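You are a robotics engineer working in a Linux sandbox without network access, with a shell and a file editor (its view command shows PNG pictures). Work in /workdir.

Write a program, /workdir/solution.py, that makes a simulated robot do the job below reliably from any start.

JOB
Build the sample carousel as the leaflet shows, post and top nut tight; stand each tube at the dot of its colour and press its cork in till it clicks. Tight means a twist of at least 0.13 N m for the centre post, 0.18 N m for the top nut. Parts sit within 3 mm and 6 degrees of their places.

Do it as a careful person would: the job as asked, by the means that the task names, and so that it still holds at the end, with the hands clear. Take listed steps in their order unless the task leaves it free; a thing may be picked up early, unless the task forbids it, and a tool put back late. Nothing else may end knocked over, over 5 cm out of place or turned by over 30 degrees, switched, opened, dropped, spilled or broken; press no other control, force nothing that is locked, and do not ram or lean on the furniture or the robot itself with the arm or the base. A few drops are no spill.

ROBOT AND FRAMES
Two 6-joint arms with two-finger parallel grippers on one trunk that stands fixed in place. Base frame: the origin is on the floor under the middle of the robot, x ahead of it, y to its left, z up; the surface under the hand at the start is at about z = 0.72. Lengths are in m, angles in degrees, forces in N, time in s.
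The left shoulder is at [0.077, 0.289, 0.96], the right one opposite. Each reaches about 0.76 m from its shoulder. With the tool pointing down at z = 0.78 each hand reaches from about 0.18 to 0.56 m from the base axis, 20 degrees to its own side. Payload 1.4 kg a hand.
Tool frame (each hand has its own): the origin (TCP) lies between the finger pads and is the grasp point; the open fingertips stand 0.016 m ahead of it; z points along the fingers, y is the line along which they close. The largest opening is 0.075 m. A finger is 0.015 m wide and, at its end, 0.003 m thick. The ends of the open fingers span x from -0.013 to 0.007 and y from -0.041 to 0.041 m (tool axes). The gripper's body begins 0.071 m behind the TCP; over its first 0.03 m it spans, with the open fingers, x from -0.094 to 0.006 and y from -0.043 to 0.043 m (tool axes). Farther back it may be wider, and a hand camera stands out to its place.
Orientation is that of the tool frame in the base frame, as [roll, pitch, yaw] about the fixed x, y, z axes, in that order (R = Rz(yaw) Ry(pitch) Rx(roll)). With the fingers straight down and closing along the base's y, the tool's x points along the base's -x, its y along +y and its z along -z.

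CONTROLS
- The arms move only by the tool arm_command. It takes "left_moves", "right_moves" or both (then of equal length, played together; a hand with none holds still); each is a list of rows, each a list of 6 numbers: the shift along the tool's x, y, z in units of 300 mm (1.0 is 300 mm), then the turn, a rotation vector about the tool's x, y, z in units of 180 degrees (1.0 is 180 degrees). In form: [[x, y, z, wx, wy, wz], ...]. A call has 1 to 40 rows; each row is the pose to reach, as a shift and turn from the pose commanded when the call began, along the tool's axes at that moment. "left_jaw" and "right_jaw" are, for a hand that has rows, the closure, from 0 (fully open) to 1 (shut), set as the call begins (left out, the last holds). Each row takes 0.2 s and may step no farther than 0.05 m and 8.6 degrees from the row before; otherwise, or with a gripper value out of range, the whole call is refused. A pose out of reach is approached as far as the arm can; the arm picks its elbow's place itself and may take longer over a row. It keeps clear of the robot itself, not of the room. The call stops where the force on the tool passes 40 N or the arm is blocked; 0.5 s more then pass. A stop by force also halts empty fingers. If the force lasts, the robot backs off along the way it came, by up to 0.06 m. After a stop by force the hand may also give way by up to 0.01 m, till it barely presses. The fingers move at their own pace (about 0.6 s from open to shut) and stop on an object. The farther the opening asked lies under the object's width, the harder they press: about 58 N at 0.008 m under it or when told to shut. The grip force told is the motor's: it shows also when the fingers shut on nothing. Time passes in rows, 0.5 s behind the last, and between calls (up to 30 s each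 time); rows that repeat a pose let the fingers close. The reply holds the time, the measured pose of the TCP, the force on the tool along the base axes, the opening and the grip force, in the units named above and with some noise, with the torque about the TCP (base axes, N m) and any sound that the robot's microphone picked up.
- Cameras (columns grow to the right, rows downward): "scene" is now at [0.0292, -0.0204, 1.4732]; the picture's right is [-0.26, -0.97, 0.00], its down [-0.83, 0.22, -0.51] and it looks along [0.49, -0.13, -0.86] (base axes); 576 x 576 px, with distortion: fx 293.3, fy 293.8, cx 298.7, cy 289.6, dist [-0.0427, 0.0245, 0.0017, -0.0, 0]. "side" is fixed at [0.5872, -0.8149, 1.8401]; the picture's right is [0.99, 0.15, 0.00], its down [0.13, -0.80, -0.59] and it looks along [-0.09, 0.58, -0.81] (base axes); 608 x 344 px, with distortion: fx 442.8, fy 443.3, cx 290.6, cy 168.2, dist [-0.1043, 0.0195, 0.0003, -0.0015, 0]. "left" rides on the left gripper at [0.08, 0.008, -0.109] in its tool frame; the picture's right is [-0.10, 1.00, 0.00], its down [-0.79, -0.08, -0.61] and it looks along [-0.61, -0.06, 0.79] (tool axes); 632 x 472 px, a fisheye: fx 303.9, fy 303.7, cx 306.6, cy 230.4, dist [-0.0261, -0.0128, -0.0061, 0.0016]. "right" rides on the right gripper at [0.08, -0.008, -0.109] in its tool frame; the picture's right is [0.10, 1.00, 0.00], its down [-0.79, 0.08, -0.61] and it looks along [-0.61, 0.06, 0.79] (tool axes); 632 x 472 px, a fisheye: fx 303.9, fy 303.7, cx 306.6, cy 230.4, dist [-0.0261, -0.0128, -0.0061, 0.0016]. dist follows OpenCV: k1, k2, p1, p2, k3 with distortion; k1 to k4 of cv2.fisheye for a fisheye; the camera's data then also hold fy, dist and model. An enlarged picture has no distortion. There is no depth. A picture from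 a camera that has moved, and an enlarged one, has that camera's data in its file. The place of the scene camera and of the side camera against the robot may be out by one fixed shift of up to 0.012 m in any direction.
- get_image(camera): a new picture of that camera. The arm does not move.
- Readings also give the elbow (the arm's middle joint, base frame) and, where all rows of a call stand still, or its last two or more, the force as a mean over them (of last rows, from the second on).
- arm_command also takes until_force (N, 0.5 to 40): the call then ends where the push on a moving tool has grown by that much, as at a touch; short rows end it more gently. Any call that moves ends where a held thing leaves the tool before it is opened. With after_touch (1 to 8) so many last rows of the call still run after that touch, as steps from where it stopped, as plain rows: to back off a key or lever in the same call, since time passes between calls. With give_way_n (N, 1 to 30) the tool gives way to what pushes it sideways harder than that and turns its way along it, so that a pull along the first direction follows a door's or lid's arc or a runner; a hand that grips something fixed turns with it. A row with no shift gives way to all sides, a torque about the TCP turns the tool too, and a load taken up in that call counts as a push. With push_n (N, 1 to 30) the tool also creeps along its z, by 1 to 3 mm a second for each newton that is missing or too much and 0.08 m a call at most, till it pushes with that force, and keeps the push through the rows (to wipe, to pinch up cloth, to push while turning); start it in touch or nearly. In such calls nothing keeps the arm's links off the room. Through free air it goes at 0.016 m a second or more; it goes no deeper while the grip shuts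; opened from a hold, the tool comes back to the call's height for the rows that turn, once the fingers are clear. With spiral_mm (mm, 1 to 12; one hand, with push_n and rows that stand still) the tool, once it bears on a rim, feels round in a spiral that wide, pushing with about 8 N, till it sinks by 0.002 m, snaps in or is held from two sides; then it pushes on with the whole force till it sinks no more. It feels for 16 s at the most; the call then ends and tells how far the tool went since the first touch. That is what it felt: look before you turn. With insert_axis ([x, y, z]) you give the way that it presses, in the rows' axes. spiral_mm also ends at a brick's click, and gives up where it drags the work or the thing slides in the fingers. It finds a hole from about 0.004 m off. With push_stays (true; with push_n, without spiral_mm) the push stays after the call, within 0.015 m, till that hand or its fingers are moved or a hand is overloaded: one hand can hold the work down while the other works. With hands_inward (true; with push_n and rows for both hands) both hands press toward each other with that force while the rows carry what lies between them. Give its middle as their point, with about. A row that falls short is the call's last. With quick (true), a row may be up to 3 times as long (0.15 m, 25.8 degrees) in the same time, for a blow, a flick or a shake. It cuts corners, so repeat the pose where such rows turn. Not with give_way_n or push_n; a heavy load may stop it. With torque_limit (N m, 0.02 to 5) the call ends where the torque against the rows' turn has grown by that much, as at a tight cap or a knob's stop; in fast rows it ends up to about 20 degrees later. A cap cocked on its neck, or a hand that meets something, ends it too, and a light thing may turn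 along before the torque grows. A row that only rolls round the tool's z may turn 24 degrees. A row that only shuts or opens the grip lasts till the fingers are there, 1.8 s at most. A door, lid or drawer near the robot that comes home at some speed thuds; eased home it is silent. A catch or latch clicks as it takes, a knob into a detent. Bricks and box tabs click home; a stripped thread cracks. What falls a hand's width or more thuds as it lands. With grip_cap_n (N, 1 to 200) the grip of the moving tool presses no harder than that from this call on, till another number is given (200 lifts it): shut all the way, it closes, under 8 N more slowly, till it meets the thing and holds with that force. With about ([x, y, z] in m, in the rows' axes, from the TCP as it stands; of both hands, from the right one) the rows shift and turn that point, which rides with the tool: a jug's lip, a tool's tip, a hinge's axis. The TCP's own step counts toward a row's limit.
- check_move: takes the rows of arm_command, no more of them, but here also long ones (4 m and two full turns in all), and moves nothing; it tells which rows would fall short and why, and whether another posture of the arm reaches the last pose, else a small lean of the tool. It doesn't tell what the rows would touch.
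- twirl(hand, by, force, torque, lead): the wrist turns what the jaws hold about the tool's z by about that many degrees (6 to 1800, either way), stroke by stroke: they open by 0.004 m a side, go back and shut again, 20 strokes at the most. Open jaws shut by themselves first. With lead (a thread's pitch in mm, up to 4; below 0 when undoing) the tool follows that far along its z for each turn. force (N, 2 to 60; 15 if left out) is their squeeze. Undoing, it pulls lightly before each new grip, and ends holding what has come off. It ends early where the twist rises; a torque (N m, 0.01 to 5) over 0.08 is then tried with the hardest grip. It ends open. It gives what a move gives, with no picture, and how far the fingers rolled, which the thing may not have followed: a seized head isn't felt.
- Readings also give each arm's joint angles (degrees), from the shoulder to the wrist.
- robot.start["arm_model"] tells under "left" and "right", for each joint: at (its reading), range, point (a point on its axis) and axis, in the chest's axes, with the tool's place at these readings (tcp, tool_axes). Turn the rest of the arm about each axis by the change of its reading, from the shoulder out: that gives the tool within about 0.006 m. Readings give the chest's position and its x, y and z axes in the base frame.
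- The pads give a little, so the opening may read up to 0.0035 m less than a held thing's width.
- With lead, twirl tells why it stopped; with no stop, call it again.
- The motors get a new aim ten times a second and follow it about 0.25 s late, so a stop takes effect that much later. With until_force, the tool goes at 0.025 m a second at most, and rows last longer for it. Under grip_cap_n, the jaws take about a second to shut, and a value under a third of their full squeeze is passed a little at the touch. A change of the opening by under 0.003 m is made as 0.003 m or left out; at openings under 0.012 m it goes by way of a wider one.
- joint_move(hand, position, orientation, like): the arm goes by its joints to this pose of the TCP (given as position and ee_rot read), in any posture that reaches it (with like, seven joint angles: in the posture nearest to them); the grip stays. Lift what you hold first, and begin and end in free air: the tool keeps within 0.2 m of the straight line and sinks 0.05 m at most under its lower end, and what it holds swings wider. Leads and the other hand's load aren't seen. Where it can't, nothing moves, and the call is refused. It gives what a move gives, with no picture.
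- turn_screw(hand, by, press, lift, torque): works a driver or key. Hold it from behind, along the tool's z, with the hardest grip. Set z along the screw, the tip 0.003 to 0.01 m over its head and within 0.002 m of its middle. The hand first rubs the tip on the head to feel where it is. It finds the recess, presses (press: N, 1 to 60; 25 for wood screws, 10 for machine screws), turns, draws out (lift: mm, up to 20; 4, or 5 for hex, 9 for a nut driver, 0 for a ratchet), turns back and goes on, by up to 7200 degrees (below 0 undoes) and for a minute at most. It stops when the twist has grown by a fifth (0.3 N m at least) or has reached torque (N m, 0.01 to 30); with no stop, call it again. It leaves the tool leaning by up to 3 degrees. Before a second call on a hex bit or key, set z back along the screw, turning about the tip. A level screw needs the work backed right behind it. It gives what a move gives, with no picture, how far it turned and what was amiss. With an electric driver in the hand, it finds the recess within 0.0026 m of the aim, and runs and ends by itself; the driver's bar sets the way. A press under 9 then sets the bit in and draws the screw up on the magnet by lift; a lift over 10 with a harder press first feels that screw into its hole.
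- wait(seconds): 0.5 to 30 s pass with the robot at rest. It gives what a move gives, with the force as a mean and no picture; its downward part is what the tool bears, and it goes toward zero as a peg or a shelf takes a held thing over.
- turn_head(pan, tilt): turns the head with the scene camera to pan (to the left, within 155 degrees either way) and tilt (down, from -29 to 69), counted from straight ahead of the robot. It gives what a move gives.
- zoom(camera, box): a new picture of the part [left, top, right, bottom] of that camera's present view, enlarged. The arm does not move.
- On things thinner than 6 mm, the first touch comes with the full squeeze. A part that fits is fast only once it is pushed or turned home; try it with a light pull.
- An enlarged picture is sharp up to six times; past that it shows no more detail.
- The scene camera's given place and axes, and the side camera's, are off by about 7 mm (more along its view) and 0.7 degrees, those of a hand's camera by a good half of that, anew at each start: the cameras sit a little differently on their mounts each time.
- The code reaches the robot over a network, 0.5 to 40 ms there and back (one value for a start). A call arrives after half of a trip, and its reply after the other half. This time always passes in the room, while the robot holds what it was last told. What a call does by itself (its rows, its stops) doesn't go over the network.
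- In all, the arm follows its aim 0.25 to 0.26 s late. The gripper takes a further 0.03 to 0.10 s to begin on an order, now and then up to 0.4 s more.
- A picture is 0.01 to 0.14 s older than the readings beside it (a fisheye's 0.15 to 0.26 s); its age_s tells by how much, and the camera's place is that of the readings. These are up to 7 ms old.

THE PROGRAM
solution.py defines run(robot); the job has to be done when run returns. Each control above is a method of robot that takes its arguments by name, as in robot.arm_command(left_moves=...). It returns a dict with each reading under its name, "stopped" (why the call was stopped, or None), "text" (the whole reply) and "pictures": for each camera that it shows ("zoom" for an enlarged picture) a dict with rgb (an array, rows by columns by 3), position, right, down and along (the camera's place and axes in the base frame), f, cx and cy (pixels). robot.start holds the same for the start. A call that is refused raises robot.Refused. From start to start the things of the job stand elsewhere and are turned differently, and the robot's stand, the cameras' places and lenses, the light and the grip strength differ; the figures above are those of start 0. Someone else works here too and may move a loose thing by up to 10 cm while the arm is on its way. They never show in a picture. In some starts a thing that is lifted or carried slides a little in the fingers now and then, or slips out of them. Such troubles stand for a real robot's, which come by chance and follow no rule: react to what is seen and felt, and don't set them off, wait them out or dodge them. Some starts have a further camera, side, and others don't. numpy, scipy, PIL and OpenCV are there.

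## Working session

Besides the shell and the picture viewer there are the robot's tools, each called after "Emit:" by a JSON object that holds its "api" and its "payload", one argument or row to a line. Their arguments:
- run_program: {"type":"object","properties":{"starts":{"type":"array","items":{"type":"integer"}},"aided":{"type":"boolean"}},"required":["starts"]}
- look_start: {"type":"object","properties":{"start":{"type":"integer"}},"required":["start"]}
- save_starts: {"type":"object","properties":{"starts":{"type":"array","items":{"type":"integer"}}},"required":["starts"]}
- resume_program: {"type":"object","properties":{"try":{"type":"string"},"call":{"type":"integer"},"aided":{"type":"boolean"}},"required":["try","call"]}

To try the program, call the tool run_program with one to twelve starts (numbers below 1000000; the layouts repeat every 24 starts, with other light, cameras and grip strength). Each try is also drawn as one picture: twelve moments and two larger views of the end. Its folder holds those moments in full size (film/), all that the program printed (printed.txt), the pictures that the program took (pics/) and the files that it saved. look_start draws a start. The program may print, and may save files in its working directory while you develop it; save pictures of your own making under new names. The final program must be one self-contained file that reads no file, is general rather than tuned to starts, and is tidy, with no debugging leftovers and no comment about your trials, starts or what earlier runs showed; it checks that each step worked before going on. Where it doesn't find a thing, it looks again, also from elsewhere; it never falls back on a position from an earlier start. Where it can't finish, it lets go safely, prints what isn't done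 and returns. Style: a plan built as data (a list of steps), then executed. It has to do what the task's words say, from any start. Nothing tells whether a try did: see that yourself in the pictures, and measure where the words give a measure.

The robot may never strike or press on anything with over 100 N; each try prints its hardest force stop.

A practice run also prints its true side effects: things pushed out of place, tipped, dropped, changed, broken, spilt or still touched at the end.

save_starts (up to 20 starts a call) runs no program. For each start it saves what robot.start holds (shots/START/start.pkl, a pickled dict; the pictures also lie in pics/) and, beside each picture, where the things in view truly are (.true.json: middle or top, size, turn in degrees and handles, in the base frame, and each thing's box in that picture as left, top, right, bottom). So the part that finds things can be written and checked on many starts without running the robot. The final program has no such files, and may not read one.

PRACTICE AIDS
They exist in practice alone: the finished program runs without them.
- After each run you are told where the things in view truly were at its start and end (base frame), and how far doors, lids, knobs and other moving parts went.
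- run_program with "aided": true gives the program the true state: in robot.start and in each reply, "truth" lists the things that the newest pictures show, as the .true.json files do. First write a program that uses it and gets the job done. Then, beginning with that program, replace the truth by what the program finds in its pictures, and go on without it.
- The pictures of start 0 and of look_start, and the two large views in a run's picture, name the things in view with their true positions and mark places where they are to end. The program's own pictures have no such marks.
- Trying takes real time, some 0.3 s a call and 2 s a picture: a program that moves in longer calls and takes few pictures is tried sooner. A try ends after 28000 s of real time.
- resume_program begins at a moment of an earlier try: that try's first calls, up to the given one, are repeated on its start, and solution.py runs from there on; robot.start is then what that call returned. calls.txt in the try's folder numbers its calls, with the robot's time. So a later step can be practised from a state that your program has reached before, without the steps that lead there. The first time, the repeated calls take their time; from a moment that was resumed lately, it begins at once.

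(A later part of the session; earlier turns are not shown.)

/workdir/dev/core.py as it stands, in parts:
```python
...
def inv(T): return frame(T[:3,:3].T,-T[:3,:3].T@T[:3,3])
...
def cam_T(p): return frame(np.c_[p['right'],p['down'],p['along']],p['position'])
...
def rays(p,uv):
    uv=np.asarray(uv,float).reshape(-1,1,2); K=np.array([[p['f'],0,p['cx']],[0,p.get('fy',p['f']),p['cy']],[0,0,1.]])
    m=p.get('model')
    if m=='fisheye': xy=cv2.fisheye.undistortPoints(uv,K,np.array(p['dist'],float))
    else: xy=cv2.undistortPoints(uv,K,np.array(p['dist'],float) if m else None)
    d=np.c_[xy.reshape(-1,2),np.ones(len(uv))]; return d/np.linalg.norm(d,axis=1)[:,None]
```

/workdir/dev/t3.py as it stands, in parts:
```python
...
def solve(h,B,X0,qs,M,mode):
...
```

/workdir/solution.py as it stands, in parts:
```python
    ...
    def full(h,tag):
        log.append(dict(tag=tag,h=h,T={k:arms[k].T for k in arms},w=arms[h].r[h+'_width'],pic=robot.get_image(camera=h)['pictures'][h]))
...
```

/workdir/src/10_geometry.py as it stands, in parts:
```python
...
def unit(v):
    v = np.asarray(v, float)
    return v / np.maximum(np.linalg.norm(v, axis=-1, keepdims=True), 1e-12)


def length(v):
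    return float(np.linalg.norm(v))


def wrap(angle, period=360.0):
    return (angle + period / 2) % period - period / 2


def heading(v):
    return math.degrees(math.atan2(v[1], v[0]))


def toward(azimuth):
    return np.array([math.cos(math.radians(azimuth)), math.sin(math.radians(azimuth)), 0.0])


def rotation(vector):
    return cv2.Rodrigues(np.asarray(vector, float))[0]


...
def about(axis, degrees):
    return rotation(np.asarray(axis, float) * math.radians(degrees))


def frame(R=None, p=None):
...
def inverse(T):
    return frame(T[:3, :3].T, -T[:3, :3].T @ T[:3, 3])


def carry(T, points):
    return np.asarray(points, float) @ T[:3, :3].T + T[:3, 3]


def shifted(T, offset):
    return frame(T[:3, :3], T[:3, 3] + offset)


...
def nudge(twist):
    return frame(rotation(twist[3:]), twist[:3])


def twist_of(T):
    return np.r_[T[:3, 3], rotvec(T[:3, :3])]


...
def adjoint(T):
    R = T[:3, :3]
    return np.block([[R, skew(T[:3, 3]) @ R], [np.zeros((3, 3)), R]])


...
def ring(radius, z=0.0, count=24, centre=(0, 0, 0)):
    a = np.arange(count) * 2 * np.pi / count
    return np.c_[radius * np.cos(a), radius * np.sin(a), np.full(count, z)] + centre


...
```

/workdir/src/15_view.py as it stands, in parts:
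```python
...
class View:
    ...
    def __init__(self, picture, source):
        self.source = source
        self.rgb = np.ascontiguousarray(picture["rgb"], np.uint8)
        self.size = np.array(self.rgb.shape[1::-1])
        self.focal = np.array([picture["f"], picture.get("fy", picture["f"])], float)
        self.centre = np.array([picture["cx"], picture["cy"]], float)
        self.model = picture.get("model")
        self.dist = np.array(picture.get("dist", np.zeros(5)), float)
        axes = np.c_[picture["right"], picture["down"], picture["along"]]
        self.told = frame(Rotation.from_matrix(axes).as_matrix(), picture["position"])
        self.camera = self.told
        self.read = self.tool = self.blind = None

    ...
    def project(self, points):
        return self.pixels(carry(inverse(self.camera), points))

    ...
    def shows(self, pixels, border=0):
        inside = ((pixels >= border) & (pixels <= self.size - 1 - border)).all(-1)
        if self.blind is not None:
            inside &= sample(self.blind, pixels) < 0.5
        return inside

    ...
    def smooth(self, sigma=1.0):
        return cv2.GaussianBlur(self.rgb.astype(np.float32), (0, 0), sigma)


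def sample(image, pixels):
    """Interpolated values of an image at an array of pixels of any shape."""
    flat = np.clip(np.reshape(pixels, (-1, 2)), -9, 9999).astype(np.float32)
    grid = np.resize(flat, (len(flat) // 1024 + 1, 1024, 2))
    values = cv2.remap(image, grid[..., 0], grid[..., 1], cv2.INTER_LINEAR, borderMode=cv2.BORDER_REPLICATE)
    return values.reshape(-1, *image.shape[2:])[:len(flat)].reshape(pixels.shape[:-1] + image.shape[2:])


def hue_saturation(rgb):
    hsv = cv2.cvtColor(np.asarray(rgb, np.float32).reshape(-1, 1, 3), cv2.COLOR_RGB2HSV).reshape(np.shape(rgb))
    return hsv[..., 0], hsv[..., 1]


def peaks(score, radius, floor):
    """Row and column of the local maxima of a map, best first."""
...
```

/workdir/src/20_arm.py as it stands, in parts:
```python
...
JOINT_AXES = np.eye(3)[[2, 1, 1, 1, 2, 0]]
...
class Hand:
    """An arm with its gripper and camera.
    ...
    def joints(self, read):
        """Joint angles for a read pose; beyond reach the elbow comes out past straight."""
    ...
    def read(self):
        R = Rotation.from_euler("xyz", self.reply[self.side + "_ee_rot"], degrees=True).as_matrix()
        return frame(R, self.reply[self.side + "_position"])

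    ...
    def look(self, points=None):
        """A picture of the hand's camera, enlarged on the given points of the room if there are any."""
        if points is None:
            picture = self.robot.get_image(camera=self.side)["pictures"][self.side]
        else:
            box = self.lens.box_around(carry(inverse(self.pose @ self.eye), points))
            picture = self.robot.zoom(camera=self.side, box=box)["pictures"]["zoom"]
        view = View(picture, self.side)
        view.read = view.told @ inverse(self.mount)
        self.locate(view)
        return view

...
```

```bash
cd /workdir; cat dev/core.py; cat summ.py; python3 summ.py 2>&1 | head -70; ls runs
```

```text
import numpy as np, cv2, pickle, json
from scipy.spatial.transform import Rotation as Rot
np.set_printoptions(precision=4,suppress=True,linewidth=160)
Z=np.array([0,0,1.])
def unit(v): return np.asarray(v,float)/np.linalg.norm(v)
def rotv(v): return cv2.Rodrigues(np.asarray(v,float))[0]
def logR(R): return Rot.from_matrix(R).as_rotvec()
def frame(R=None,p=None):
    T=np.eye(4)
    if R is not None: T[:3,:3]=R
    if p is not None: T[:3,3]=p
    return T
def inv(T): return frame(T[:3,:3].T,-T[:3,:3].T@T[:3,3])
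def ap(T,P): return np.asarray(P)@T[:3,:3].T+T[:3,3]
def rz(d): return rotv([0,0,np.radians(d)])
def ry(d): return rotv([0,np.radians(d),0])
def rx(d): return rotv([np.radians(d),0,0])
def tool_R(az,tilt=0,roll=0):
    """tool z leans by tilt from straight down toward azimuth az; tool x (camera side) is back/below at roll 0"""
    return rz(az)@ry(-tilt)@np.diag([-1.,1,-1])@rz(roll)
def read_T(r,h): return frame(Rot.from_euler('xyz',r[h+'_ee_rot'],degrees=True).as_matrix(),r[h+'_position'])
LIM=np.array([[-148,173],[-88,118],[2,175],[-88,88],[2,178],[-118,118]],float)
def ik(h,T):
    s=1 if h=='left' else -1
    R=T[:3,:3]; W=T[:3,3]-0.1663*R[:,2]-0.044*R[:,0]-[0.06,0.3*s,0.96]
    az=np.arctan2(W[1],W[0]); Rl=rotv([0,0,-az])@R; z=Rl[:,2]
    a5=np.arcsin(np.clip(z[1],-1,1)); pit=np.arctan2(-z[2],z[0])
    r=np.hypot(W[0],W[1])-0.02-0.074*np.cos(pit); hh=W[2]+0.074*np.sin(pit)
    d=np.hypot(r,hh); a,b=0.264,np.hypot(.245,.06)
    c=(a*a+d*d-b*b)/(2*a*d)
    if abs(c)>1: return None
    q2=np.pi/2-np.arctan2(hh,r)-np.arccos(c)
    e=np.array([r-a*np.sin(q2),hh-a*np.cos(q2)])
    fp=-np.arctan2(e[1],e[0])+np.arctan2(.06,.245)
    q3=fp-q2+np.pi/2; q4=pit-fp
    M=(rotv([0,pit,0])@rotv([0,0,a5])).T@Rl
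    a6=np.arctan2(M[2,1],M[1,1])
    q=np.degrees([-s*az,q2,q3,q4,np.pi/2+s*a5,-s*a6])
    q[3]=(q[3]+180)%360-180
    return q
def fk(h,q,all=False):
    s=1 if h=='left' else -1
    q=np.radians(q)
    T=frame(rotv([0,0,-s*q[0]]),[0.06,0.3*s,0.96]); Ts=[T]
    T=T@frame(rotv([0,q[1],0]),[.02,0,0]);Ts.append(T)
    T=T@frame(rotv([0,q[2]-np.pi/2,0]),[0,0,.264]);Ts.append(T)
    T=T@frame(rotv([0,q[3],0]),[.245,0,.06]);Ts.append(T)
    T=T@frame(rotv([0,0,s*(q[4]-np.pi/2)]),[.074,0,0]);Ts.append(T)
    T=T@frame(rotv([-s*q[5],0,0]),[.0353,0,0]);Ts.append(T)
    T=T@frame(np.array([[0,0,1.],[0,1,0],[-1,0,0]]),[.131,0,-.044]);Ts.append(T)
    return Ts if all else T
def margin(h,T):
    q=ik(h,T)
    if q is None: return -99
    m=min((q-LIM[:,0]).min(),(LIM[:,1]-q).min())
    return min(m,q[2]-13.8)
def q6(r,h): return np.delete(np.array(r[h+'_joint angles']),2)
class Arm:
    def __init__(s,robot,h,r=None):
        s.robot,s.h=robot,h; s.r=r or robot.start; s.cmd=read_T(s.r,h)
    @property
    def T(s): return read_T(s.r,s.h)
    def rows(s,Ts):
        out=[]
        for T in Ts:
            D=inv(s.cmd)@T; out.append([float(v) for v in np.r_[D[:3,3]/0.3,logR(D[:3,:3])/np.pi]])
        return out
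    def play(s,Ts,**kw):
        for i in range(0,len(Ts),40):
            c=Ts[i:i+40]
            s.r=s.robot.arm_command(**{s.h+'_moves':s.rows(c)},**{(s.h+'_jaw' if k=='jaw' else k):v for k,v in kw.items()})
            s.cmd=c[-1]
            if s.r['stopped']:
                s.cmd=s.T; break
        return s.r
    def line(s,A,B,step=0.04,turn=8):
        w=logR(A[:3,:3].T@B[:3,:3]); d=B[:3,3]-A[:3,3]
        n=max(1,int(np.ceil(max(np.linalg.norm(d)/step,np.degrees(np.linalg.norm(w))/turn))))
        return [frame(A[:3,:3]@rotv(w*k/n),A[:3,3]+d*k/n) for k in range(1,n+1)]
    def go(s,*Bs,step=0.04,turn=8,hold=0,**kw):
        Ts=[];A=s.cmd
        for B in Bs: Ts+=s.line(A,B,step,turn);A=B
        return s.play(Ts+[Ts[-1]]*hold,**kw)
def cam_T(p): return frame(np.c_[p['right'],p['down'],p['along']],p['position'])
def project(p,Pc):
    """camera-frame points to pixels"""
    Pc=np.asarray(Pc,float); x=Pc[...,0]/Pc[...,2]; y=Pc[...,1]/Pc[...,2]
    m=p.get('model')
    if m=='fisheye':
        r=np.hypot(Pc[...,0],Pc[...,1])+1e-12; th=np.arctan2(r,Pc[...,2]); k=p['dist']
        d=th*(1+k[0]*th**2+k[1]*th**4+k[2]*th**6+k[3]*th**8); x=Pc[...,0]*d/r; y=Pc[...,1]*d/r
    elif m=='radial':
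        k=p['dist']; r2=x*x+y*y; g=1+k[0]*r2+k[1]*r2**2+k[4]*r2**3
        x,y=x*g+2*k[2]*x*y+k[3]*(r2+2*x*x),y*g+k[2]*(r2+2*y*y)+2*k[3]*x*y
    return np.stack([p['f']*x+p['cx'],p.get('fy',p['f'])*y+p['cy']],-1)
def zoom_box(lens,camT,P,minside=40):
    uv=project(lens,ap(inv(camT),P)); lo,hi=uv.min(0),uv.max(0); c=(lo+hi)/2; s=max(minside,(hi-lo).max())/2
    H,W=lens['rgb'].shape[:2]
    return [int(max(0,c[0]-s)),int(max(0,c[1]-s)),int(min(W,c[0]+s)),int(min(H,c[1]+s))]
def circle(c,r,n=24):
    a=np.linspace(0,2*np.pi,n,endpoint=False); return np.asarray(c)+r*np.c_[np.cos(a),np.sin(a),0*a]
def truth(r,name): return [t for t in r['truth'] if t['name']==name]
def load_pic(path):
    p=json.load(open(path[:-4]+'.json')); p['rgb']=cv2.imread(path)[...,::-1].copy(); return p
def rays(p,uv):
    uv=np.asarray(uv,float).reshape(-1,1,2); K=np.array([[p['f'],0,p['cx']],[0,p.get('fy',p['f']),p['cy']],[0,0,1.]])
    m=p.get('model')
    if m=='fisheye': xy=cv2.fisheye.undistortPoints(uv,K,np.array(p['dist'],float))
    else: xy=cv2.undistortPoints(uv,K,np.array(p['dist'],float) if m else None)
    d=np.c_[xy.reshape(-1,2),np.ones(len(uv))]; return d/np.linalg.norm(d,axis=1)[:,None]
import json,glob,pickle,sys
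for s in range(24):
    th={}
    for c in ['scene','left','right','side']:
        try: d=json.load(open(f'shots/{s}/pics/000_{c}.true.json'))
        except Exception as e: continue
        for t in d['things']:
            k=(t['name'],tuple(t['centre']))
            th.setdefault(k,dict(t,cams=''))
            if 'box' in t: th[k]['cams']+=c[0] if c!='side' else 'd'
    d=pickle.load(open(f'shots/{s}/start.pkl','rb'))
    print('==',s,'L',d['left_position'],'R',d['right_position'],d.get('head pan, tilt'),list(d['pictures'].keys()),d.get('chest position'), d['pictures']['scene']['position'])
    for k,t in th.items():
        print('   ',t['name'],t['centre'],t['size'],t['yaw'],t['tilt'],t['foot_top_z'],t['cams'])
== 0 L [0.3127, 0.1126, 0.9397] R [0.2876, -0.1688, 1.0247] [-15.2, 59.2] ['scene', 'right', 'left', 'side'] [-0.0001, -0.0, 0.9599] [ 0.0292 -0.0204  1.4732]
    carousel base [0.472, -0.131, 0.736] [0.18, 0.18, 0.032] -135.0 0 [0.72, 0.752] slrd
    tube disc [0.252, -0.338, 0.729] [0.144, 0.144, 0.018] -111.0 0 [0.72, 0.738] slrd
    mint tube [0.681, 0.015, 0.771] [0.025, 0.025, 0.095] -135.0 0 [0.724, 0.819] sld
    chamomile tube [0.66, 0.073, 0.771] [0.025, 0.025, 0.095] -135.0 0 [0.724, 0.819] sld
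    hibiscus tube [0.717, 0.05, 0.771] [0.025, 0.025, 0.095] -135.0 0 [0.724, 0.819] sld
    lavender tube [0.555, 0.161, 0.767] [0.025, 0.025, 0.095] 76.0 0 [0.72, 0.815] lrd
    marigold tube [0.762, 0.201, 0.767] [0.025, 0.025, 0.095] -159.0 0 [0.72, 0.815] ld
    cornflower tube [0.646, -0.02, 0.771] [0.025, 0.025, 0.095] -135.0 0 [0.724, 0.819] slrd
    rose tube [0.598, 0.063, 0.767] [0.025, 0.025, 0.095] 114.0 0 [0.72, 0.815] sld
    centre post [0.429, -0.287, 0.731] [0.022, 0.022, 0.077] -93.0 90 [0.72, 0.742] slrd
    top nut [0.368, -0.043, 0.737] [0.03, 0.03, 0.034] 107.0 0 [0.72, 0.754] slrd
    cork [0.584, 0.118, 0.733] [0.03, 0.03, 0.026] -125.0 0 [0.72, 0.746] ld
    cork [0.514, 0.097, 0.733] [0.03, 0.03, 0.026] 130.0 0 [0.72, 0.746] lrd
    cork [0.515, 0.01, 0.733] [0.03, 0.03, 0.026] -151.0 0 [0.72, 0.746] sld
    cork [0.402, 0.054, 0.733] [0.03, 0.03, 0.026] -63.0 0 [0.72, 0.746] slrd
    cork [0.36, -0.232, 0.733] [0.03, 0.03, 0.026] -50.0 0 [0.72, 0.746] slrd
== 1 L [0.3338, 0.2612, 0.995] R [0.2713, -0.03, 0.9404] [-0.1, 62.0] ['scene', 'right', 'left', 'side'] [0.0001, -0.0, 0.96] [ 2.7800e-02 -1.0000e-04  1.4694e+00]
    carousel base [0.494, 0.028, 0.736] [0.18, 0.18, 0.032] -46.0 0 [0.72, 0.752] slrd
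    tube disc [0.28, -0.166, 0.729] [0.144, 0.144, 0.018] -117.0 0 [0.72, 0.738] slrd
    mint tube [0.653, 0.139, 0.771] [0.025, 0.025, 0.095] -135.0 0 [0.724, 0.819] slrd
    chamomile tube [0.585, 0.276, 0.767] [0.025, 0.025, 0.095] -91.0 0 [0.72, 0.815] sld
    hibiscus tube [0.735, 0.159, 0.767] [0.025, 0.025, 0.095] -42.0 0 [0.72, 0.815] slrd
    lavender tube [0.645, 0.263, 0.767] [0.025, 0.025, 0.095] -138.0 0 [0.72, 0.815] sld
    marigold tube [0.796, 0.283, 0.767] [0.025, 0.025, 0.095] 121.0 0 [0.72, 0.815] sld
    cornflower tube [0.617, 0.104, 0.771] [0.025, 0.025, 0.095] -135.0 0 [0.724, 0.819] srd
    rose tube [0.533, 0.22, 0.767] [0.025, 0.025, 0.095] -14.0 0 [0.72, 0.815] sld
    centre post [0.385, 0.111, 0.731] [0.022, 0.022, 0.077] -112.0 90 [0.72, 0.742] slrd
    top nut [0.393, -0.077, 0.737] [0.03, 0.03, 0.034] 129.0 0 [0.72, 0.754] slrd
    cork [0.529, 0.315, 0.733] [0.03, 0.03, 0.026] -37.0 0 [0.72, 0.746] slrd
    cork [0.459, 0.233, 0.733] [0.03, 0.03, 0.026] -97.0 0 [0.72, 0.746] slrd
    cork [0.423, 0.185, 0.733] [0.03, 0.03, 0.026] -139.0 0 [0.72, 0.746] slrd
    cork [0.344, 0.164, 0.733] [0.03, 0.03, 0.026] -101.0 0 [0.72, 0.746] slrd
    cork [0.311, 0.061, 0.733] [0.03, 0.03, 0.026] -125.0 0 [0.72, 0.746] slrd
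== 2 L [0.3011, 0.1444, 1.0136] R [0.3674, -0.1436, 0.9394] None ['scene', 'right', 'left', 'side'] [-0.0, -0.0001, 0.96] [ 0.8363 -0.2383  2.0492]
    carousel base [0.525, -0.05, 0.736] [0.18, 0.18, 0.032] -90.0 0 [0.72, 0.752] slrd
    tube disc [0.513, -0.352, 0.729] [0.144, 0.144, 0.018] -100.0 0 [0.72, 0.738] slrd
    mint tube [0.578, 0.139, 0.771] [0.025, 0.025, 0.095] -88.0 0 [0.724, 0.819] slrd
    chamomile tube [0.452, 0.197, 0.767] [0.025, 0.025, 0.095] -138.0 0 [0.72, 0.815] slrd
    hibiscus tube [0.576, 0.189, 0.771] [0.025, 0.025, 0.095] -88.0 0 [0.724, 0.819] slrd
    lavender tube [0.442, 0.308, 0.767] [0.025, 0.025, 0.095] -22.0 0 [0.72, 0.815] slrd
    marigold tube [0.538, 0.355, 0.767] [0.025, 0.025, 0.095] -162.0 0 [0.72, 0.815] slrd
    cornflower tube [0.579, 0.089, 0.771] [0.025, 0.025, 0.095] -88.0 0 [0.724, 0.819] slrd
    rose tube [0.431, 0.108, 0.767] [0.025, 0.025, 0.095] 122.0 0 [0.72, 0.815] slrd
    centre post [0.455, -0.204, 0.731] [0.022, 0.022, 0.077] 148.0 90 [0.72, 0.742] slrd
    top nut [0.546, -0.211, 0.737] [0.03, 0.03, 0.034] 136.0 0 [0.72, 0.754] slrd
    cork [0.399, 0.237, 0.733] [0.03, 0.03, 0.026] 71.0 0 [0.72, 0.746] slrd
    cork [0.379, 0.117, 0.733] [0.03, 0.03, 0.026] 90.0 0 [0.72, 0.746] slrd
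    cork [0.357, 0.034, 0.733] [0.03, 0.03, 0.026] -22.0 0 [0.72, 0.746] slrd
    cork [0.398, -0.035, 0.733] [0.03, 0.03, 0.026] -74.0 0 [0.72, 0.746] slrd
    cork [0.38, -0.093, 0.733] [0.03, 0.03, 0.026] 92.0 0 [0.72, 0.746] slrd
== 3 L [0.2952, 0.1574, 0.9792] R [0.3228, -0.0891, 0.9397] None ['scene', 'right', 'left', 'side'] [-0.0, 0.0002, 0.9601] [ 0.6982 -0.161   2.0714]
    carousel base [0.475, 0.0, 0.736] [0.18, 0.18, 0.032] -90.0 0 [0.72, 0.752] slrd
    tube disc [0.445, -0.307, 0.729] [0.144, 0.144, 0.018] -85.0 0 [0.72, 0.738] slrd
    mint tube [0.555, 0.181, 0.767] [0.025, 0.025, 0.095] -81.0 0 [0.72, 0.815] slrd
    chamomile tube [0.405, 0.213, 0.767] [0.025, 0.025, 0.095] 2.0 0 [0.72, 0.815] slrd
    hibiscus tube [0.554, 0.249, 0.767] [0.025, 0.025, 0.095] -69.0 0 [0.72, 0.815] slrd
    lavender tube [0.457, 0.285, 0.771] [0.025, 0.025, 0.095] -90.0 0 [0.724, 0.819] slrd
    marigold tube [0.522, 0.384, 0.767] [0.025, 0.025, 0.095] 128.0 0 [0.72, 0.815] slr
    cornflower tube [0.525, 0.125, 0.767] [0.025, 0.025, 0.095] 72.0 0 [0.72, 0.815] slrd
    rose tube [0.457, 0.185, 0.771] [0.025, 0.025, 0.095] -90.0 0 [0.724, 0.819] slrd
    centre post [0.5, -0.156, 0.731] [0.022, 0.022, 0.077] -128.0 90 [0.72, 0.742] slrd
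    top nut [0.429, -0.168, 0.737] [0.03, 0.03, 0.034] 13.0 0 [0.72, 0.754] slrd
    cork [0.353, 0.269, 0.733] [0.03, 0.03, 0.026] -139.0 0 [0.72, 0.746] slrd
    cork [0.345, 0.181, 0.733] [0.03, 0.03, 0.026] -176.0 0 [0.72, 0.746] slrd
    cork [0.335, 0.124, 0.733] [0.03, 0.03, 0.026] -167.0 0 [0.72, 0.746] slrd
    cork [0.325, 0.053, 0.733] [0.03, 0.03, 0.026] 13.0 0 [0.72, 0.746] slrd
    cork [0.341, -0.047, 0.733] [0.03, 0.03, 0.026] 174.0 0 [0.72, 0.746] lrd
== 4 L [0.3178, 0.2319, 0.9911] R [0.3209, -0.0886, 0.9396] [-16.9, 68.8] ['scene', 'right', 'left', 'side'] [0.0002, 0.0, 0.96] [ 0.0145 -0.0184  1.4614]
    carousel base [0.45, -0.01, 0.736] [0.18, 0.18, 0.032] -135.0 0 [0.72, 0.752] slrd
003_start7
004_start14
005_start7
006_start14
006_start6
006_start7
007_start15
```

View /workdir/start0/pics/000_scene.png

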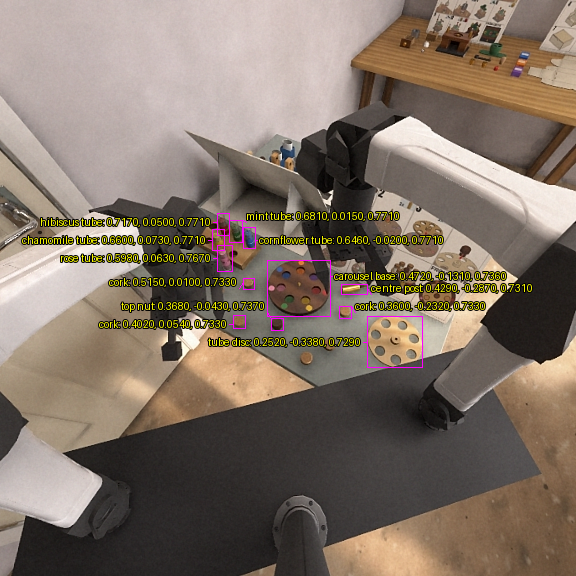

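```bash
cd /workdir; cat mont.py; python3 - <<'E'
import pickle,cv2,numpy as np
L=pickle.load(open('runs/007_start15/log.pkl','rb'))
print([l['tag'] for l in L])
ims=[l['pic']['rgb'][...,::-1] for l in L if l['tag'] in ('jawz0','jawz0.6','gripz0','gripz-60','gripz60','grip0')]
ims=[cv2.resize(i,(500,500)) for i in ims]
g=lambda i:(255*(i/255.)**0.6).astype(np.uint8)
cv2.imwrite('v/a.png',np.vstack([np.hstack([g(i) for i in ims[:3]]),np.hstack([g(i) for i in ims[3:6]])]))
E
```

```text
import sys,cv2,numpy as np
def mont(files,out,cols=3,w=None,labels=None):
    ims=[cv2.imread(f) if isinstance(f,str) else f for f in files]
    if w: ims=[cv2.resize(i,(w,int(i.shape[0]*w/i.shape[1])),interpolation=cv2.INTER_AREA if w<i.shape[1] else cv2.INTER_CUBIC) for i in ims]
    H=max(i.shape[0] for i in ims);W=max(i.shape[1] for i in ims)
    rows=(len(ims)+cols-1)//cols
    o=np.zeros((rows*H,cols*W,3),np.uint8)
    for k,i in enumerate(ims):
        y,x=k//cols*H,k%cols*W
        o[y:y+i.shape[0],x:x+i.shape[1]]=i
        if labels: cv2.putText(o,str(labels[k]),(x+5,y+18),0,0.55,(0,255,255),2)
    cv2.imwrite(out,o)
if __name__=='__main__':
    mont(sys.argv[4:],sys.argv[1],int(sys.argv[2]),int(sys.argv[3]) or None,[f.split('/')[-1][:-4] for f in sys.argv[4:]])
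['jaw0', 'jawz0', 'jaw0.6', 'jawz0.6', 'jaw1', 'jawz1', 'top nut low', 'centre post low', 'tube disc low', 'cork high', 'cork low', 'grip0', 'gripz0', 'grip-60', 'gripz-60', 'grip60', 'gripz60', 'tube low']
```

View /workdir/v/a.png

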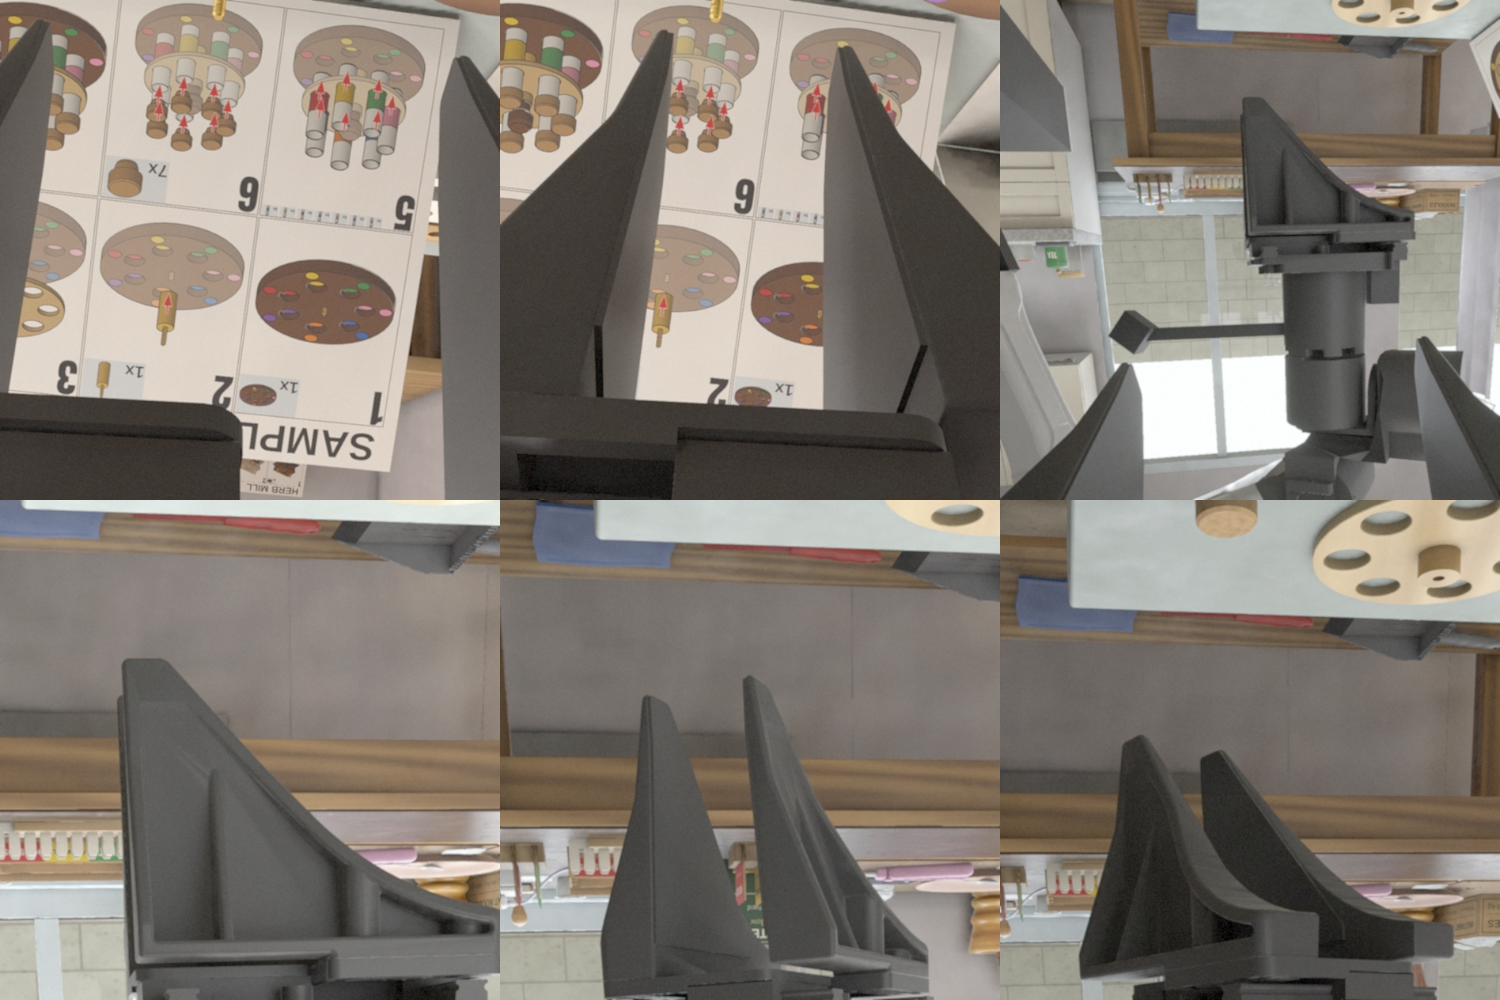

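```bash
cd /workdir/dev; python3 - <<'E'
from core import *
L=pickle.load(open('../runs/007_start15/log.pkl','rb'))
l=[l for l in L if l['tag']=='jawz0.6'][0]; p=l['pic']; X=inv(l['T']['right'])@cam_T(p); print(l['w'])
s=632/500
for nm,uv in [('Ltip out',(160,33)),('Ltip in',(172,35)),('L out1',(118,115)),('L out2',(0,262)),('L in',(100,325)),('Rtip in',(339,47)),('Rtip out',(348,48)),('R out1',(392,127)),('R out2',(499,245)),('R in',(420,345))]:
    d=X[:3,:3]@rays(p,[np.array(uv)*s])[0]; P=X[:3,3]+d*(0.005-X[0,3])/d[0]; print(nm,P)
E
```

```text
0.0304
Ltip out [ 0.005  -0.0179  0.0203]
Ltip in [ 0.005  -0.0157  0.0199]
L out1 [ 0.005  -0.022  -0.0065]
L out2 [ 0.005  -0.0321 -0.0395]
L in [ 0.005  -0.0185 -0.0483]
Rtip in [0.005  0.0155 0.0208]
Rtip out [0.005  0.0172 0.0207]
R out1 [ 0.005   0.0221 -0.0038]
R out2 [ 0.005   0.0335 -0.03  ]
R in [ 0.005   0.0193 -0.0483]
```

```bash
cd /workdir; cat > src/25_shapes.py <<'E'


# ---------------------------------------------------------------------------
# The parts, and fitting their outlines to pictures
# ---------------------------------------------------------------------------

TABLE = 0.72
BASE_TOP, DOT_CIRCLE, POCKET_CIRCLE = 0.02, 0.079, 0.052
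HUES = {"green": 125, "yellow": 48, "red": 0, "purple": 275, "orange": 25, "blue": 220, "pink": 335}
COLOURS = list(HUES)


@dataclass(frozen=True)
class Shape:
    """A turned part: (radius, height) along its outside from the foot up, and flat rings (x, y, z, radius)."""

    profile: tuple
    rings: tuple = ()

    @property
    def height(self):
        return self.profile[-1][1]

    @property
    def radius(self):
        return max(r for r, _ in self.profile)

    def drums(self):
        """(radius, foot, top) of the cylinders that lie within the part."""
        return [(min(r0, r1), z0, z1) for (r0, z0), (r1, z1) in zip(self.profile, self.profile[1:]) if z1 > z0]

    def hull(self, pose, margin=0.0):
        r = self.radius + margin
        return carry(pose, np.r_[ring(r, -margin, 12), ring(r, self.height + margin, 12)])

    def outline(self, eye, spacing=0.002):
        """Points on the edges as seen from eye, and the directions of these edges."""
        points, directions = [], []
        for x, y, z, r in [(0, 0, z, r) for r, z in self.profile] + list(self.rings):
            circle = ring(1.0, 0, int(np.clip(2 * np.pi * r / spacing, 12, 60)))
            points.append(r * circle + [x, y, z])
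            directions.append(np.cross(UP, circle))
        for (r0, z0), (r1, z1) in zip(self.profile, self.profile[1:]):
            if z1 - z0 < 2 * spacing:
                continue
            cosine = (r0 + (r1 - r0) * (eye[2] - z0) / (z1 - z0)) / max(length(eye[:2]), 1e-6)
            steps = np.linspace(0, 1, int((z1 - z0) / spacing) + 2)[1:-1, None]
            for side in (-1, 1) if abs(cosine) < 1 else ():
                out = toward(heading(eye) + side * math.degrees(math.acos(cosine)))
                foot, top = r0 * out + z0 * UP, r1 * out + z1 * UP
                points.append(foot + steps * (top - foot))
                directions.append(np.tile(unit(top - foot), (len(steps), 1)))
        return np.concatenate(points), np.concatenate(directions)

    def hides(self, pose, points, eye, swell=-0.0002):
        """Which points of the room the part, standing at pose, hides from eye."""
        start = carry(inverse(pose), points)
        way = carry(inverse(pose), eye) - start
        way[np.abs(way[:, 2]) < 1e-9, 2] = 1e-9
        nearest = -(start[:, :2] * way[:, :2]).sum(1) / ((way[:, :2] ** 2).sum(1) + 1e-12)
        hidden = np.zeros(len(start), bool)
        for radius, foot, top in self.drums():
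            ends = np.sort((np.array([[foot + 1e-5], [top - 1e-5]]) - start[:, 2]) / way[:, 2], axis=0).clip(0, 1)
            closest = start[:, :2] + nearest.clip(*ends)[:, None] * way[:, :2]
            hidden |= (ends[1] > ends[0]) & (np.linalg.norm(closest, axis=1) < radius + swell)
        return hidden


def seven(circle, z, radius):
    return tuple((*point, radius) for point in ring(circle, z, 7))


BASE = Shape(((0.09, 0), (0.09, BASE_TOP)), seven(DOT_CIRCLE, BASE_TOP, 0.0085) + seven(POCKET_CIRCLE, BASE_TOP, 0.01325))
POST = Shape(((0.011, 0), (0.011, 0.052), (0.003, 0.052), (0.003, 0.077)))
DISC = Shape(((0.072, 0), (0.072, 0.004), (0.01, 0.004), (0.01, 0.018)), seven(POCKET_CIRCLE, 0.004, 0.0135))
NUT = Shape(((0.011, 0), (0.011, 0.012), (0.015, 0.014), (0.015, 0.032), (0.012, 0.034)))
TUBE = Shape(((0.0125, 0), (0.0125, 0.025), (0.0125, 0.058), (0.0125, 0.095)))
CORK = Shape(((0.0105, 0), (0.0105, 0.012), (0.015, 0.012), (0.015, 0.026)))

FINGER_LENGTH = [-0.11, -0.052, -0.04, -0.02, -0.009, 0.0, 0.016]
FINGER_BACK = [-0.094, -0.094, -0.055, -0.03, -0.021, -0.013, -0.004]
FINGER_THICKNESS = [0.026, 0.026, 0.02, 0.011, 0.007, 0.0055, 0.0025]
FINGER_FRONT, BODY_FRONT = 0.005, -0.056


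def gripper_hides(view, points, margin=0.002):
    """Which points of the room lie behind the fingers or the body of the hand that took the view."""
    eye = (inverse(view.tool) @ view.camera)[:3, 3]
    rays = unit(carry(inverse(view.tool), points) - eye)
    depths = np.arange(0.07, 0.19, 0.003)
    x, y, z = (eye + rays[:, None] * depths[:, None]).T
    before = depths[:, None] < np.linalg.norm(points - view.camera[:3, 3], axis=1) - margin
    aside = np.abs(y) - view.opening / 2
    finger = (aside > -margin / 2) & (aside < np.interp(z, FINGER_LENGTH, FINGER_THICKNESS) + margin)
    within = (x < FINGER_FRONT + margin) & (x > np.interp(z, FINGER_LENGTH, FINGER_BACK) - margin)
    return (before & within & (z < FINGER_LENGTH[-1] + margin) & (finger | (z < BODY_FRONT))).any(0)


def edge_field(image, faint=1.5):
    """Per pixel, the doubled angle of the edge's normal, as a vector that is short where the edge is faint."""
    gx, gy = (cv2.Sobel(image, cv2.CV_32F, *order, scale=1 / 8) for order in ((1, 0), (0, 1)))
    xx, yy, xy = (gx * gx).sum(2), (gy * gy).sum(2), (gx * gy).sum(2)
    return np.dstack([xx - yy, 2 * xy]) / (xx + yy + faint ** 2)[..., None]


def doubled(normals):
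    x, y = normals[..., 0], normals[..., 1]
    return np.stack([x * x - y * y, 2 * x * y], -1)


def seen_outline(shape, pose, view, others=()):
    """The outline points that the view shows: in the part's frame, as pixels, and their normals there."""
    eye = view.camera[:3, 3]
    local, directions = shape.outline(carry(inverse(pose), eye))
    points = carry(pose, local)
    pixels = view.project(points)
    along = view.project(carry(pose, local + 1e-4 * directions)) - pixels
    keep = view.shows(pixels, 4) & ~shape.hides(pose, points, eye)
    for other in others:
        keep &= ~other.shape.hides(other.pose, points, eye, 0.0008)
    if view.tool is not None:
        keep &= ~gripper_hides(view, points)
    return local[keep], pixels[keep], unit(along[keep, ::-1] * [1, -1])


def pixels_per_metre(view, point):
    return view.focal[0] / length(point - view.camera[:3, 3])


def search(shape, pose, view, radius, others=()):
    """The pose, shifted level by up to radius, at which the outline meets the most edges."""
    local, pixels, normals = seen_outline(shape, pose, view, others)
    if len(local) < 15:
        return pose
    step = max(0.0008, radius / 25)
    shifts = np.mgrid[-radius:radius:step, -radius:radius:step, 0:1].reshape(3, -1).T
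    blur = max(1.0, 0.6 * step * pixels_per_metre(view, pose[:3, 3]))
    edges = edge_field(view.smooth(blur), 2.0 / blur)
    moved = view.project(carry(pose, local) + shifts[:, None])
    scores = (sample(edges, moved) * doubled(normals)).sum(2).mean(1)
    return shifted(pose, shifts[np.argmax(scores - 0.05 * np.linalg.norm(shifts, axis=1) / radius)])


def nearest_edges(image, pixels, normals, reach):
    """How far along each normal the best edge within reach lies, and how steep it is."""
    steps = np.arange(-reach - 1.5, reach + 1.6, 0.5)
    profiles = sample(image, pixels[:, None] + steps[:, None] * normals[:, None])
    slopes = np.linalg.norm(profiles[:, 2:] - profiles[:, :-2], axis=2)
    before, at, after = slopes[:, :-2], slopes[:, 1:-1], slopes[:, 2:]
    crests = np.sqrt(at) * (at >= np.maximum(before, after)) * np.exp(-(steps[2:-2] / reach) ** 2)
    best = np.arange(len(pixels)), crests.argmax(1)
    fine = (before[best] - after[best]) / np.minimum(2 * (before[best] - 2 * at[best] + after[best]), -1e-6)
    return steps[2:-2][best[1]] + 0.5 * fine.clip(-1, 1), at[best] * (crests[best] > 0)


def fit(shape, pose, views, doubt, others=(), reaches=(0.002, 0.0012, 0.0007, 0.0005)):
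    """Moves the pose until the outline lies on the views' edges; also tells the share of it that does.

    doubt is how far off the pose may be, as three shifts and three turns in the part's own axes.
    """
    images = [view.smooth(max(1.0, 0.00025 * pixels_per_metre(view, pose[:3, 3]))) for view in views]
    first, share = pose, 0.0
    for reach in np.repeat(reaches, 2):
        stiffness = np.diag(1 / np.square(doubt))
        pull = stiffness @ twist_of(inverse(pose) @ first)
        hits = []
        for view, image in zip(views, images):
            local, pixels, normals = seen_outline(shape, pose, view, others)
            if len(local) < 15:
                continue
            scale = pixels_per_metre(view, pose[:3, 3])
            offsets, steepness = nearest_edges(image, pixels, normals, max(reach * scale, 1.5))
            effect = np.stack([((view.project(carry(pose @ nudge(e), local)) - pixels) * normals).sum(1)
                               for e in 1e-5 * np.eye(6)], 1) / 1e-5
            clear = np.clip(steepness - 1, 0, 2) / 2
            weights = clear / (1 + (2.5 * offsets / (reach * scale)) ** 2) * 30 / len(local) / (0.0002 * scale) ** 2
            stiffness += effect.T @ (effect * weights[:, None])
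            pull += effect.T @ (offsets * weights)
            hits.extend(clear * (np.abs(offsets) < max(0.0004 * scale, 0.8)))
        pose = pose @ nudge(np.linalg.solve(stiffness, pull))
        share = float(np.mean(hits)) if hits else 0.0
    return pose, share
E
cat > src/30_calibration.py <<'E'


# ---------------------------------------------------------------------------
# Calibration: the base's dots show where each hand's camera truly is
# ---------------------------------------------------------------------------

class Plan:
    """A level grid over the table, onto which pictures are laid."""

    def __init__(self, low, high, cell):
        self.low, self.cell = np.array(low, float), cell
        self.xy = np.moveaxis(np.mgrid[low[0]:high[0]:cell, low[1]:high[1]:cell], 0, -1)

    def points(self, z):
        return np.dstack([self.xy, np.full(self.xy.shape[:2], z)])

    def picture(self, view, z):
        """The view as if all that it shows lay at height z, and the cells that it covers."""
        pixels = view.project(self.points(z)).astype(np.float32)
        return sample(view.smooth(0.6), pixels), view.shows(pixels, 3)

    def place(self, cell, z):
        return np.r_[self.low + np.multiply(cell, self.cell), z]


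def dot_candidates(view, z):
    """Places and hues of the coloured spots of about a dot's size."""
    plan = Plan((0.1, -0.5), (0.85, 0.5), 0.0015)
    image, covered = plan.picture(view, z)
    inner, outer = (cv2.GaussianBlur(image, (0, 0), size / plan.cell) for size in (0.004, 0.008))
    contrast = (inner - outer).max(2) / (outer.mean(2) + 20)
    hue, saturation = hue_saturation(inner)
    cells = peaks(contrast * covered * (saturation > 0.15), 7, 0.05)[:150]
    return np.array([plan.place(cell, z) for cell in cells]).reshape(-1, 3), hue[tuple(cells.T)]


def spot_base(view):
    """A rough pose of the base from its ring of coloured dots, or None."""
    spots, hues = dot_candidates(view, TABLE + BASE_TOP)
    dots = ring(DOT_CIRCLE, BASE_TOP, 7)
    places, pattern = spots[:, 0] + 1j * spots[:, 1], dots[:, 0] + 1j * dots[:, 1]
    off_hue = np.abs(wrap(hues - np.array(list(HUES.values()))[:, None]))
    best_score, best = 3.2, None
    for (k, i), (m, j) in itertools.combinations(np.argwhere(off_hue < 22), 2):
        if (m - k) % 7 not in (2, 3, 4, 5):
            continue
        scale = (places[j] - places[i]) / (pattern[m] - pattern[k])
        if abs(abs(scale) - 1) < 0.15:
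            expected = places[i] + scale * (pattern - pattern[k])
            match = 1 - (np.abs(expected[:, None] - places) / 0.014) ** 2 - (off_hue / 35) ** 2
            if match.max(1).clip(0).sum() > best_score:
                best_score, best = match.max(1).clip(0).sum(), match
    if best is None or (best.max(1) > 0).sum() < 5:
        return None
    found = best.max(1) > 0
    rays = carry(inverse(view.camera), spots[best.argmax(1)[found]])
    _, turns, shifts, _ = cv2.solvePnPGeneric(dots[found], rays[:, :2] / rays[:, 2:], np.eye(3), None,
                                              flags=cv2.SOLVEPNP_IPPE)
    poses = [view.camera @ frame(rotation(turn.ravel()), shift.ravel()) for turn, shift in zip(turns, shifts)]
    return max(poses, key=lambda pose: pose[2, 2])


def sight_base(view):
    """The base's pose in the camera's frame, or None."""
    pose = spot_base(view)
    if pose is None:
        return None
    pose, share = fit(BASE, pose, [view], [0.05] * 3 + [0.3] * 3, reaches=(0.004, 0.003, 0.002, 0.001, 0.0005))
    return inverse(view.camera) @ pose if share > 0.55 else None


class Calibration:
    """Small twists of all links of both arms, estimated together with the base's pose."""

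    NOISE = np.repeat([0.0007, math.radians(0.1)], 3)
    LINK_DOUBT = np.r_[np.c_[np.full((6, 3), 0.002), np.radians(0.15 + 1.85 * JOINT_AXES)].ravel(),
                       [0.004] * 3, [math.radians(0.5)] * 3]
    DOUBT = np.r_[LINK_DOUBT, LINK_DOUBT, 0.1, 0.1, 1e-4, 1e-4, 1e-4, 0.5]

    def __init__(self, hands, base):
        self.hands, self.sightings = hands, []
        self.guess = frame(about(UP, heading(base[:3, 0])), [base[0, 3], base[1, 3], TABLE])
        self.state = np.zeros(len(self.DOUBT))
        self.covariance = np.diag(self.DOUBT ** 2)

    @property
    def base(self):
        return self.guess @ nudge(self.state[-6:])

    def effect(self, hand, read):
        """How the unknowns shift the base as seen from a read pose, in units of the noise; and the camera's pose."""
        links = hand.links(hand.joints(read), hand.errors)
        first = self.hands.index(hand) * hand.errors.size
        rows = np.zeros((6, len(self.state)))
        rows[:, first:first + hand.errors.size] = np.hstack([adjoint(inverse(self.base) @ T) for T in links])
        rows[:, -6:] = -np.eye(6)
        return rows / self.NOISE[:, None], links[-1] @ hand.mount

    def news(self, hand, read):
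        """How much a look from a read pose would tell."""
        rows = self.effect(hand, read)[0]
        return np.linalg.slogdet(np.eye(6) + rows @ self.covariance @ rows.T)[1]

    def add(self, hand, read, sighting):
        self.sightings.append((hand, read, sighting))
        for _ in range(4):
            stiffness, pull, misses = np.diag(self.DOUBT ** -2.0), -self.state / self.DOUBT ** 2, []
            for viewer, viewpoint, seen in self.sightings:
                rows, camera = self.effect(viewer, viewpoint)
                miss = twist_of(inverse(camera @ seen) @ self.base) / self.NOISE
                stiffness += rows.T @ rows
                pull += rows.T @ miss
                misses.append(length(miss))
            self.covariance = np.linalg.inv(stiffness)
            self.state += self.covariance @ pull
            for viewer, errors in zip(self.hands, self.state[:-6].reshape(2, 7, 6)):
                viewer.errors = errors.copy()
        return misses
E
python3 - <<'E'
import re
s=open('/workdir/src/15_view.py').read()
s=s.replace("self.read = self.tool = self.blind = None","self.read = self.tool = self.opening = self.blind = None")
open('/workdir/src/15_view.py','w').write(s)
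s=open('/workdir/src/20_arm.py').read()
s=s.replace("        view.read = view.told @ inverse(self.mount)\n","        view.read, view.opening = view.told @ inverse(self.mount), self.opening\n")
open('/workdir/src/20_arm.py','w').write(s)
E
cat > build.py <<'E'
"""python3 build.py [devfile] : concatenates src/*.py into lib (dev/lib.py) and solution.py (+ dev tail)"""
import glob,sys
src=''.join(open(f).read() for f in sorted(glob.glob('/workdir/src/*.py')))
open('/workdir/dev/lib.py','w').write(src)
if len(sys.argv)>1:
    if sys.argv[1]=='final': open('/workdir/solution.py','w').write(src)
    else: open('/workdir/solution.py','w').write(src+''.join('\n\n'+open(f).read() for f in sys.argv[1:]))
E
python3 build.py; cd dev; cat > t10.py <<'E'
from lib import *
import pickle,time,json
np.set_printoptions(precision=4,suppress=True,linewidth=160)
class R: pass
for s in range(24):
    r=R(); r.start=pickle.load(open(f'../shots/{s}/start.pkl','rb'))
    tr=[t for t in json.load(open(f'../shots/{s}/pics/000_scene.true.json'))['things'] if t['name']=='carousel base'][0]
    out=[]
    for h in ('left','right'):
        H=Hand(r,h); t=time.time(); p=spot_base(H.lens)
        q=H.joints(H.read); e=np.abs(q-np.delete(r.start[h+'_joint angles'],2)).max()
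        out.append('%s ikerr %.2f %s %.2fs'%(h,e,None if p is None else ((p[:2,3]-tr['centre'][:2]).round(3),round(wrap(heading(p[:3,0])-tr['yaw']+90))),time.time()-t))
    print(s,*out)
E
python3 t10.py
```

```text
0 left ikerr 0.05 (array([ 0.003, -0.001]), 0) 0.29s right ikerr 0.10 (array([0.004, 0.016]), 2) 0.27s
1 left ikerr 0.10 (array([-0.009, -0.022]), -3) 0.26s right ikerr 0.11 (array([-0.006,  0.011]), -1) 0.28s
2 left ikerr 0.07 (array([-0.019, -0.009]), -1) 0.26s right ikerr 0.08 (array([0.001, 0.   ]), -2) 0.27s
3 left ikerr 0.06 (array([-0.002, -0.007]), 0) 0.28s right ikerr 0.06 (array([0.002, 0.028]), 1) 0.30s
4 left ikerr 0.07 (array([-0.025, -0.002]), -1) 0.25s right ikerr 0.10 (array([-0.012, -0.002]), 0) 0.25s
5 left ikerr 0.04 (array([-0.05, -0.03]), -3) 0.22s right ikerr 0.04 (array([ 0.003, -0.004]), -3) 0.18s
6 left ikerr 0.11 (array([ 0.023, -0.02 ]), 1) 0.31s right ikerr 0.10 (array([-0.002,  0.013]), 4) 0.33s
7 left ikerr 0.12 (array([ 0.02 , -0.018]), 3) 0.19s right ikerr 0.09 (array([0.005, 0.01 ]), -2) 0.21s
8 left ikerr 0.15 (array([-0.011, -0.006]), -4) 0.19s right ikerr 0.06 (array([0.012, 0.016]), 3) 0.23s
9 left ikerr 0.10 (array([ 0.008, -0.014]), -3) 0.22s right ikerr 0.09 (array([-0.002,  0.011]), -1) 0.24s
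10 left ikerr 0.07 (array([-0.012,  0.011]), -1) 0.25s right ikerr 0.05 (array([-0.002, -0.011]), 0) 0.18s
11 left ikerr 0.04 (array([0.02 , 0.006]), 0) 0.26s right ikerr 0.06 (array([0.008, 0.006]), 0) 0.29s
12 left ikerr 0.06 (array([ 0.023, -0.014]), 3) 0.27s right ikerr 0.07 (array([-0.005,  0.013]), 1) 0.23s
13 left ikerr 0.08 None 0.24s right ikerr 0.05 (array([-0.032,  0.005]), 5) 0.19s
14 left ikerr 0.07 (array([-0.02 ,  0.004]), 0) 0.21s right ikerr 0.17 (array([ 0.015, -0.007]), -2) 0.20s
15 left ikerr 0.08 (array([ 0.01 , -0.025]), 1) 0.18s right ikerr 0.16 (array([0.   , 0.001]), -3) 0.26s
16 left ikerr 0.03 (array([ 0.057, -0.058]), 8) 0.24s right ikerr 0.06 (array([0.001, 0.009]), 2) 0.24s
17 left ikerr 0.08 (array([ 0.005, -0.015]), 0) 0.17s right ikerr 0.07 (array([ 0.021, -0.003]), -1) 0.21s
18 left ikerr 0.05 None 0.22s right ikerr 0.07 (array([ 0.004, -0.001]), 0) 0.24s
19 left ikerr 0.09 (array([-0.007,  0.005]), 0) 0.24s right ikerr 0.11 (array([-0.009, -0.004]), 1) 0.18s
20 left ikerr 0.08 (array([0.017, 0.   ]), 6) 0.23s right ikerr 0.09 (array([-0.016, -0.01 ]), 2) 0.25s
21 left ikerr 0.04 None 0.27s right ikerr 0.06 (array([-0.014, -0.007]), 2) 0.26s
22 left ikerr 0.05 (array([-0.001,  0.005]), -3) 0.26s right ikerr 0.05 (array([0.011, 0.011]), -3) 0.24s
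23 left ikerr 0.08 None 0.31s right ikerr 0.08 (array([-0.011, -0.009]), -1) 0.30s
```

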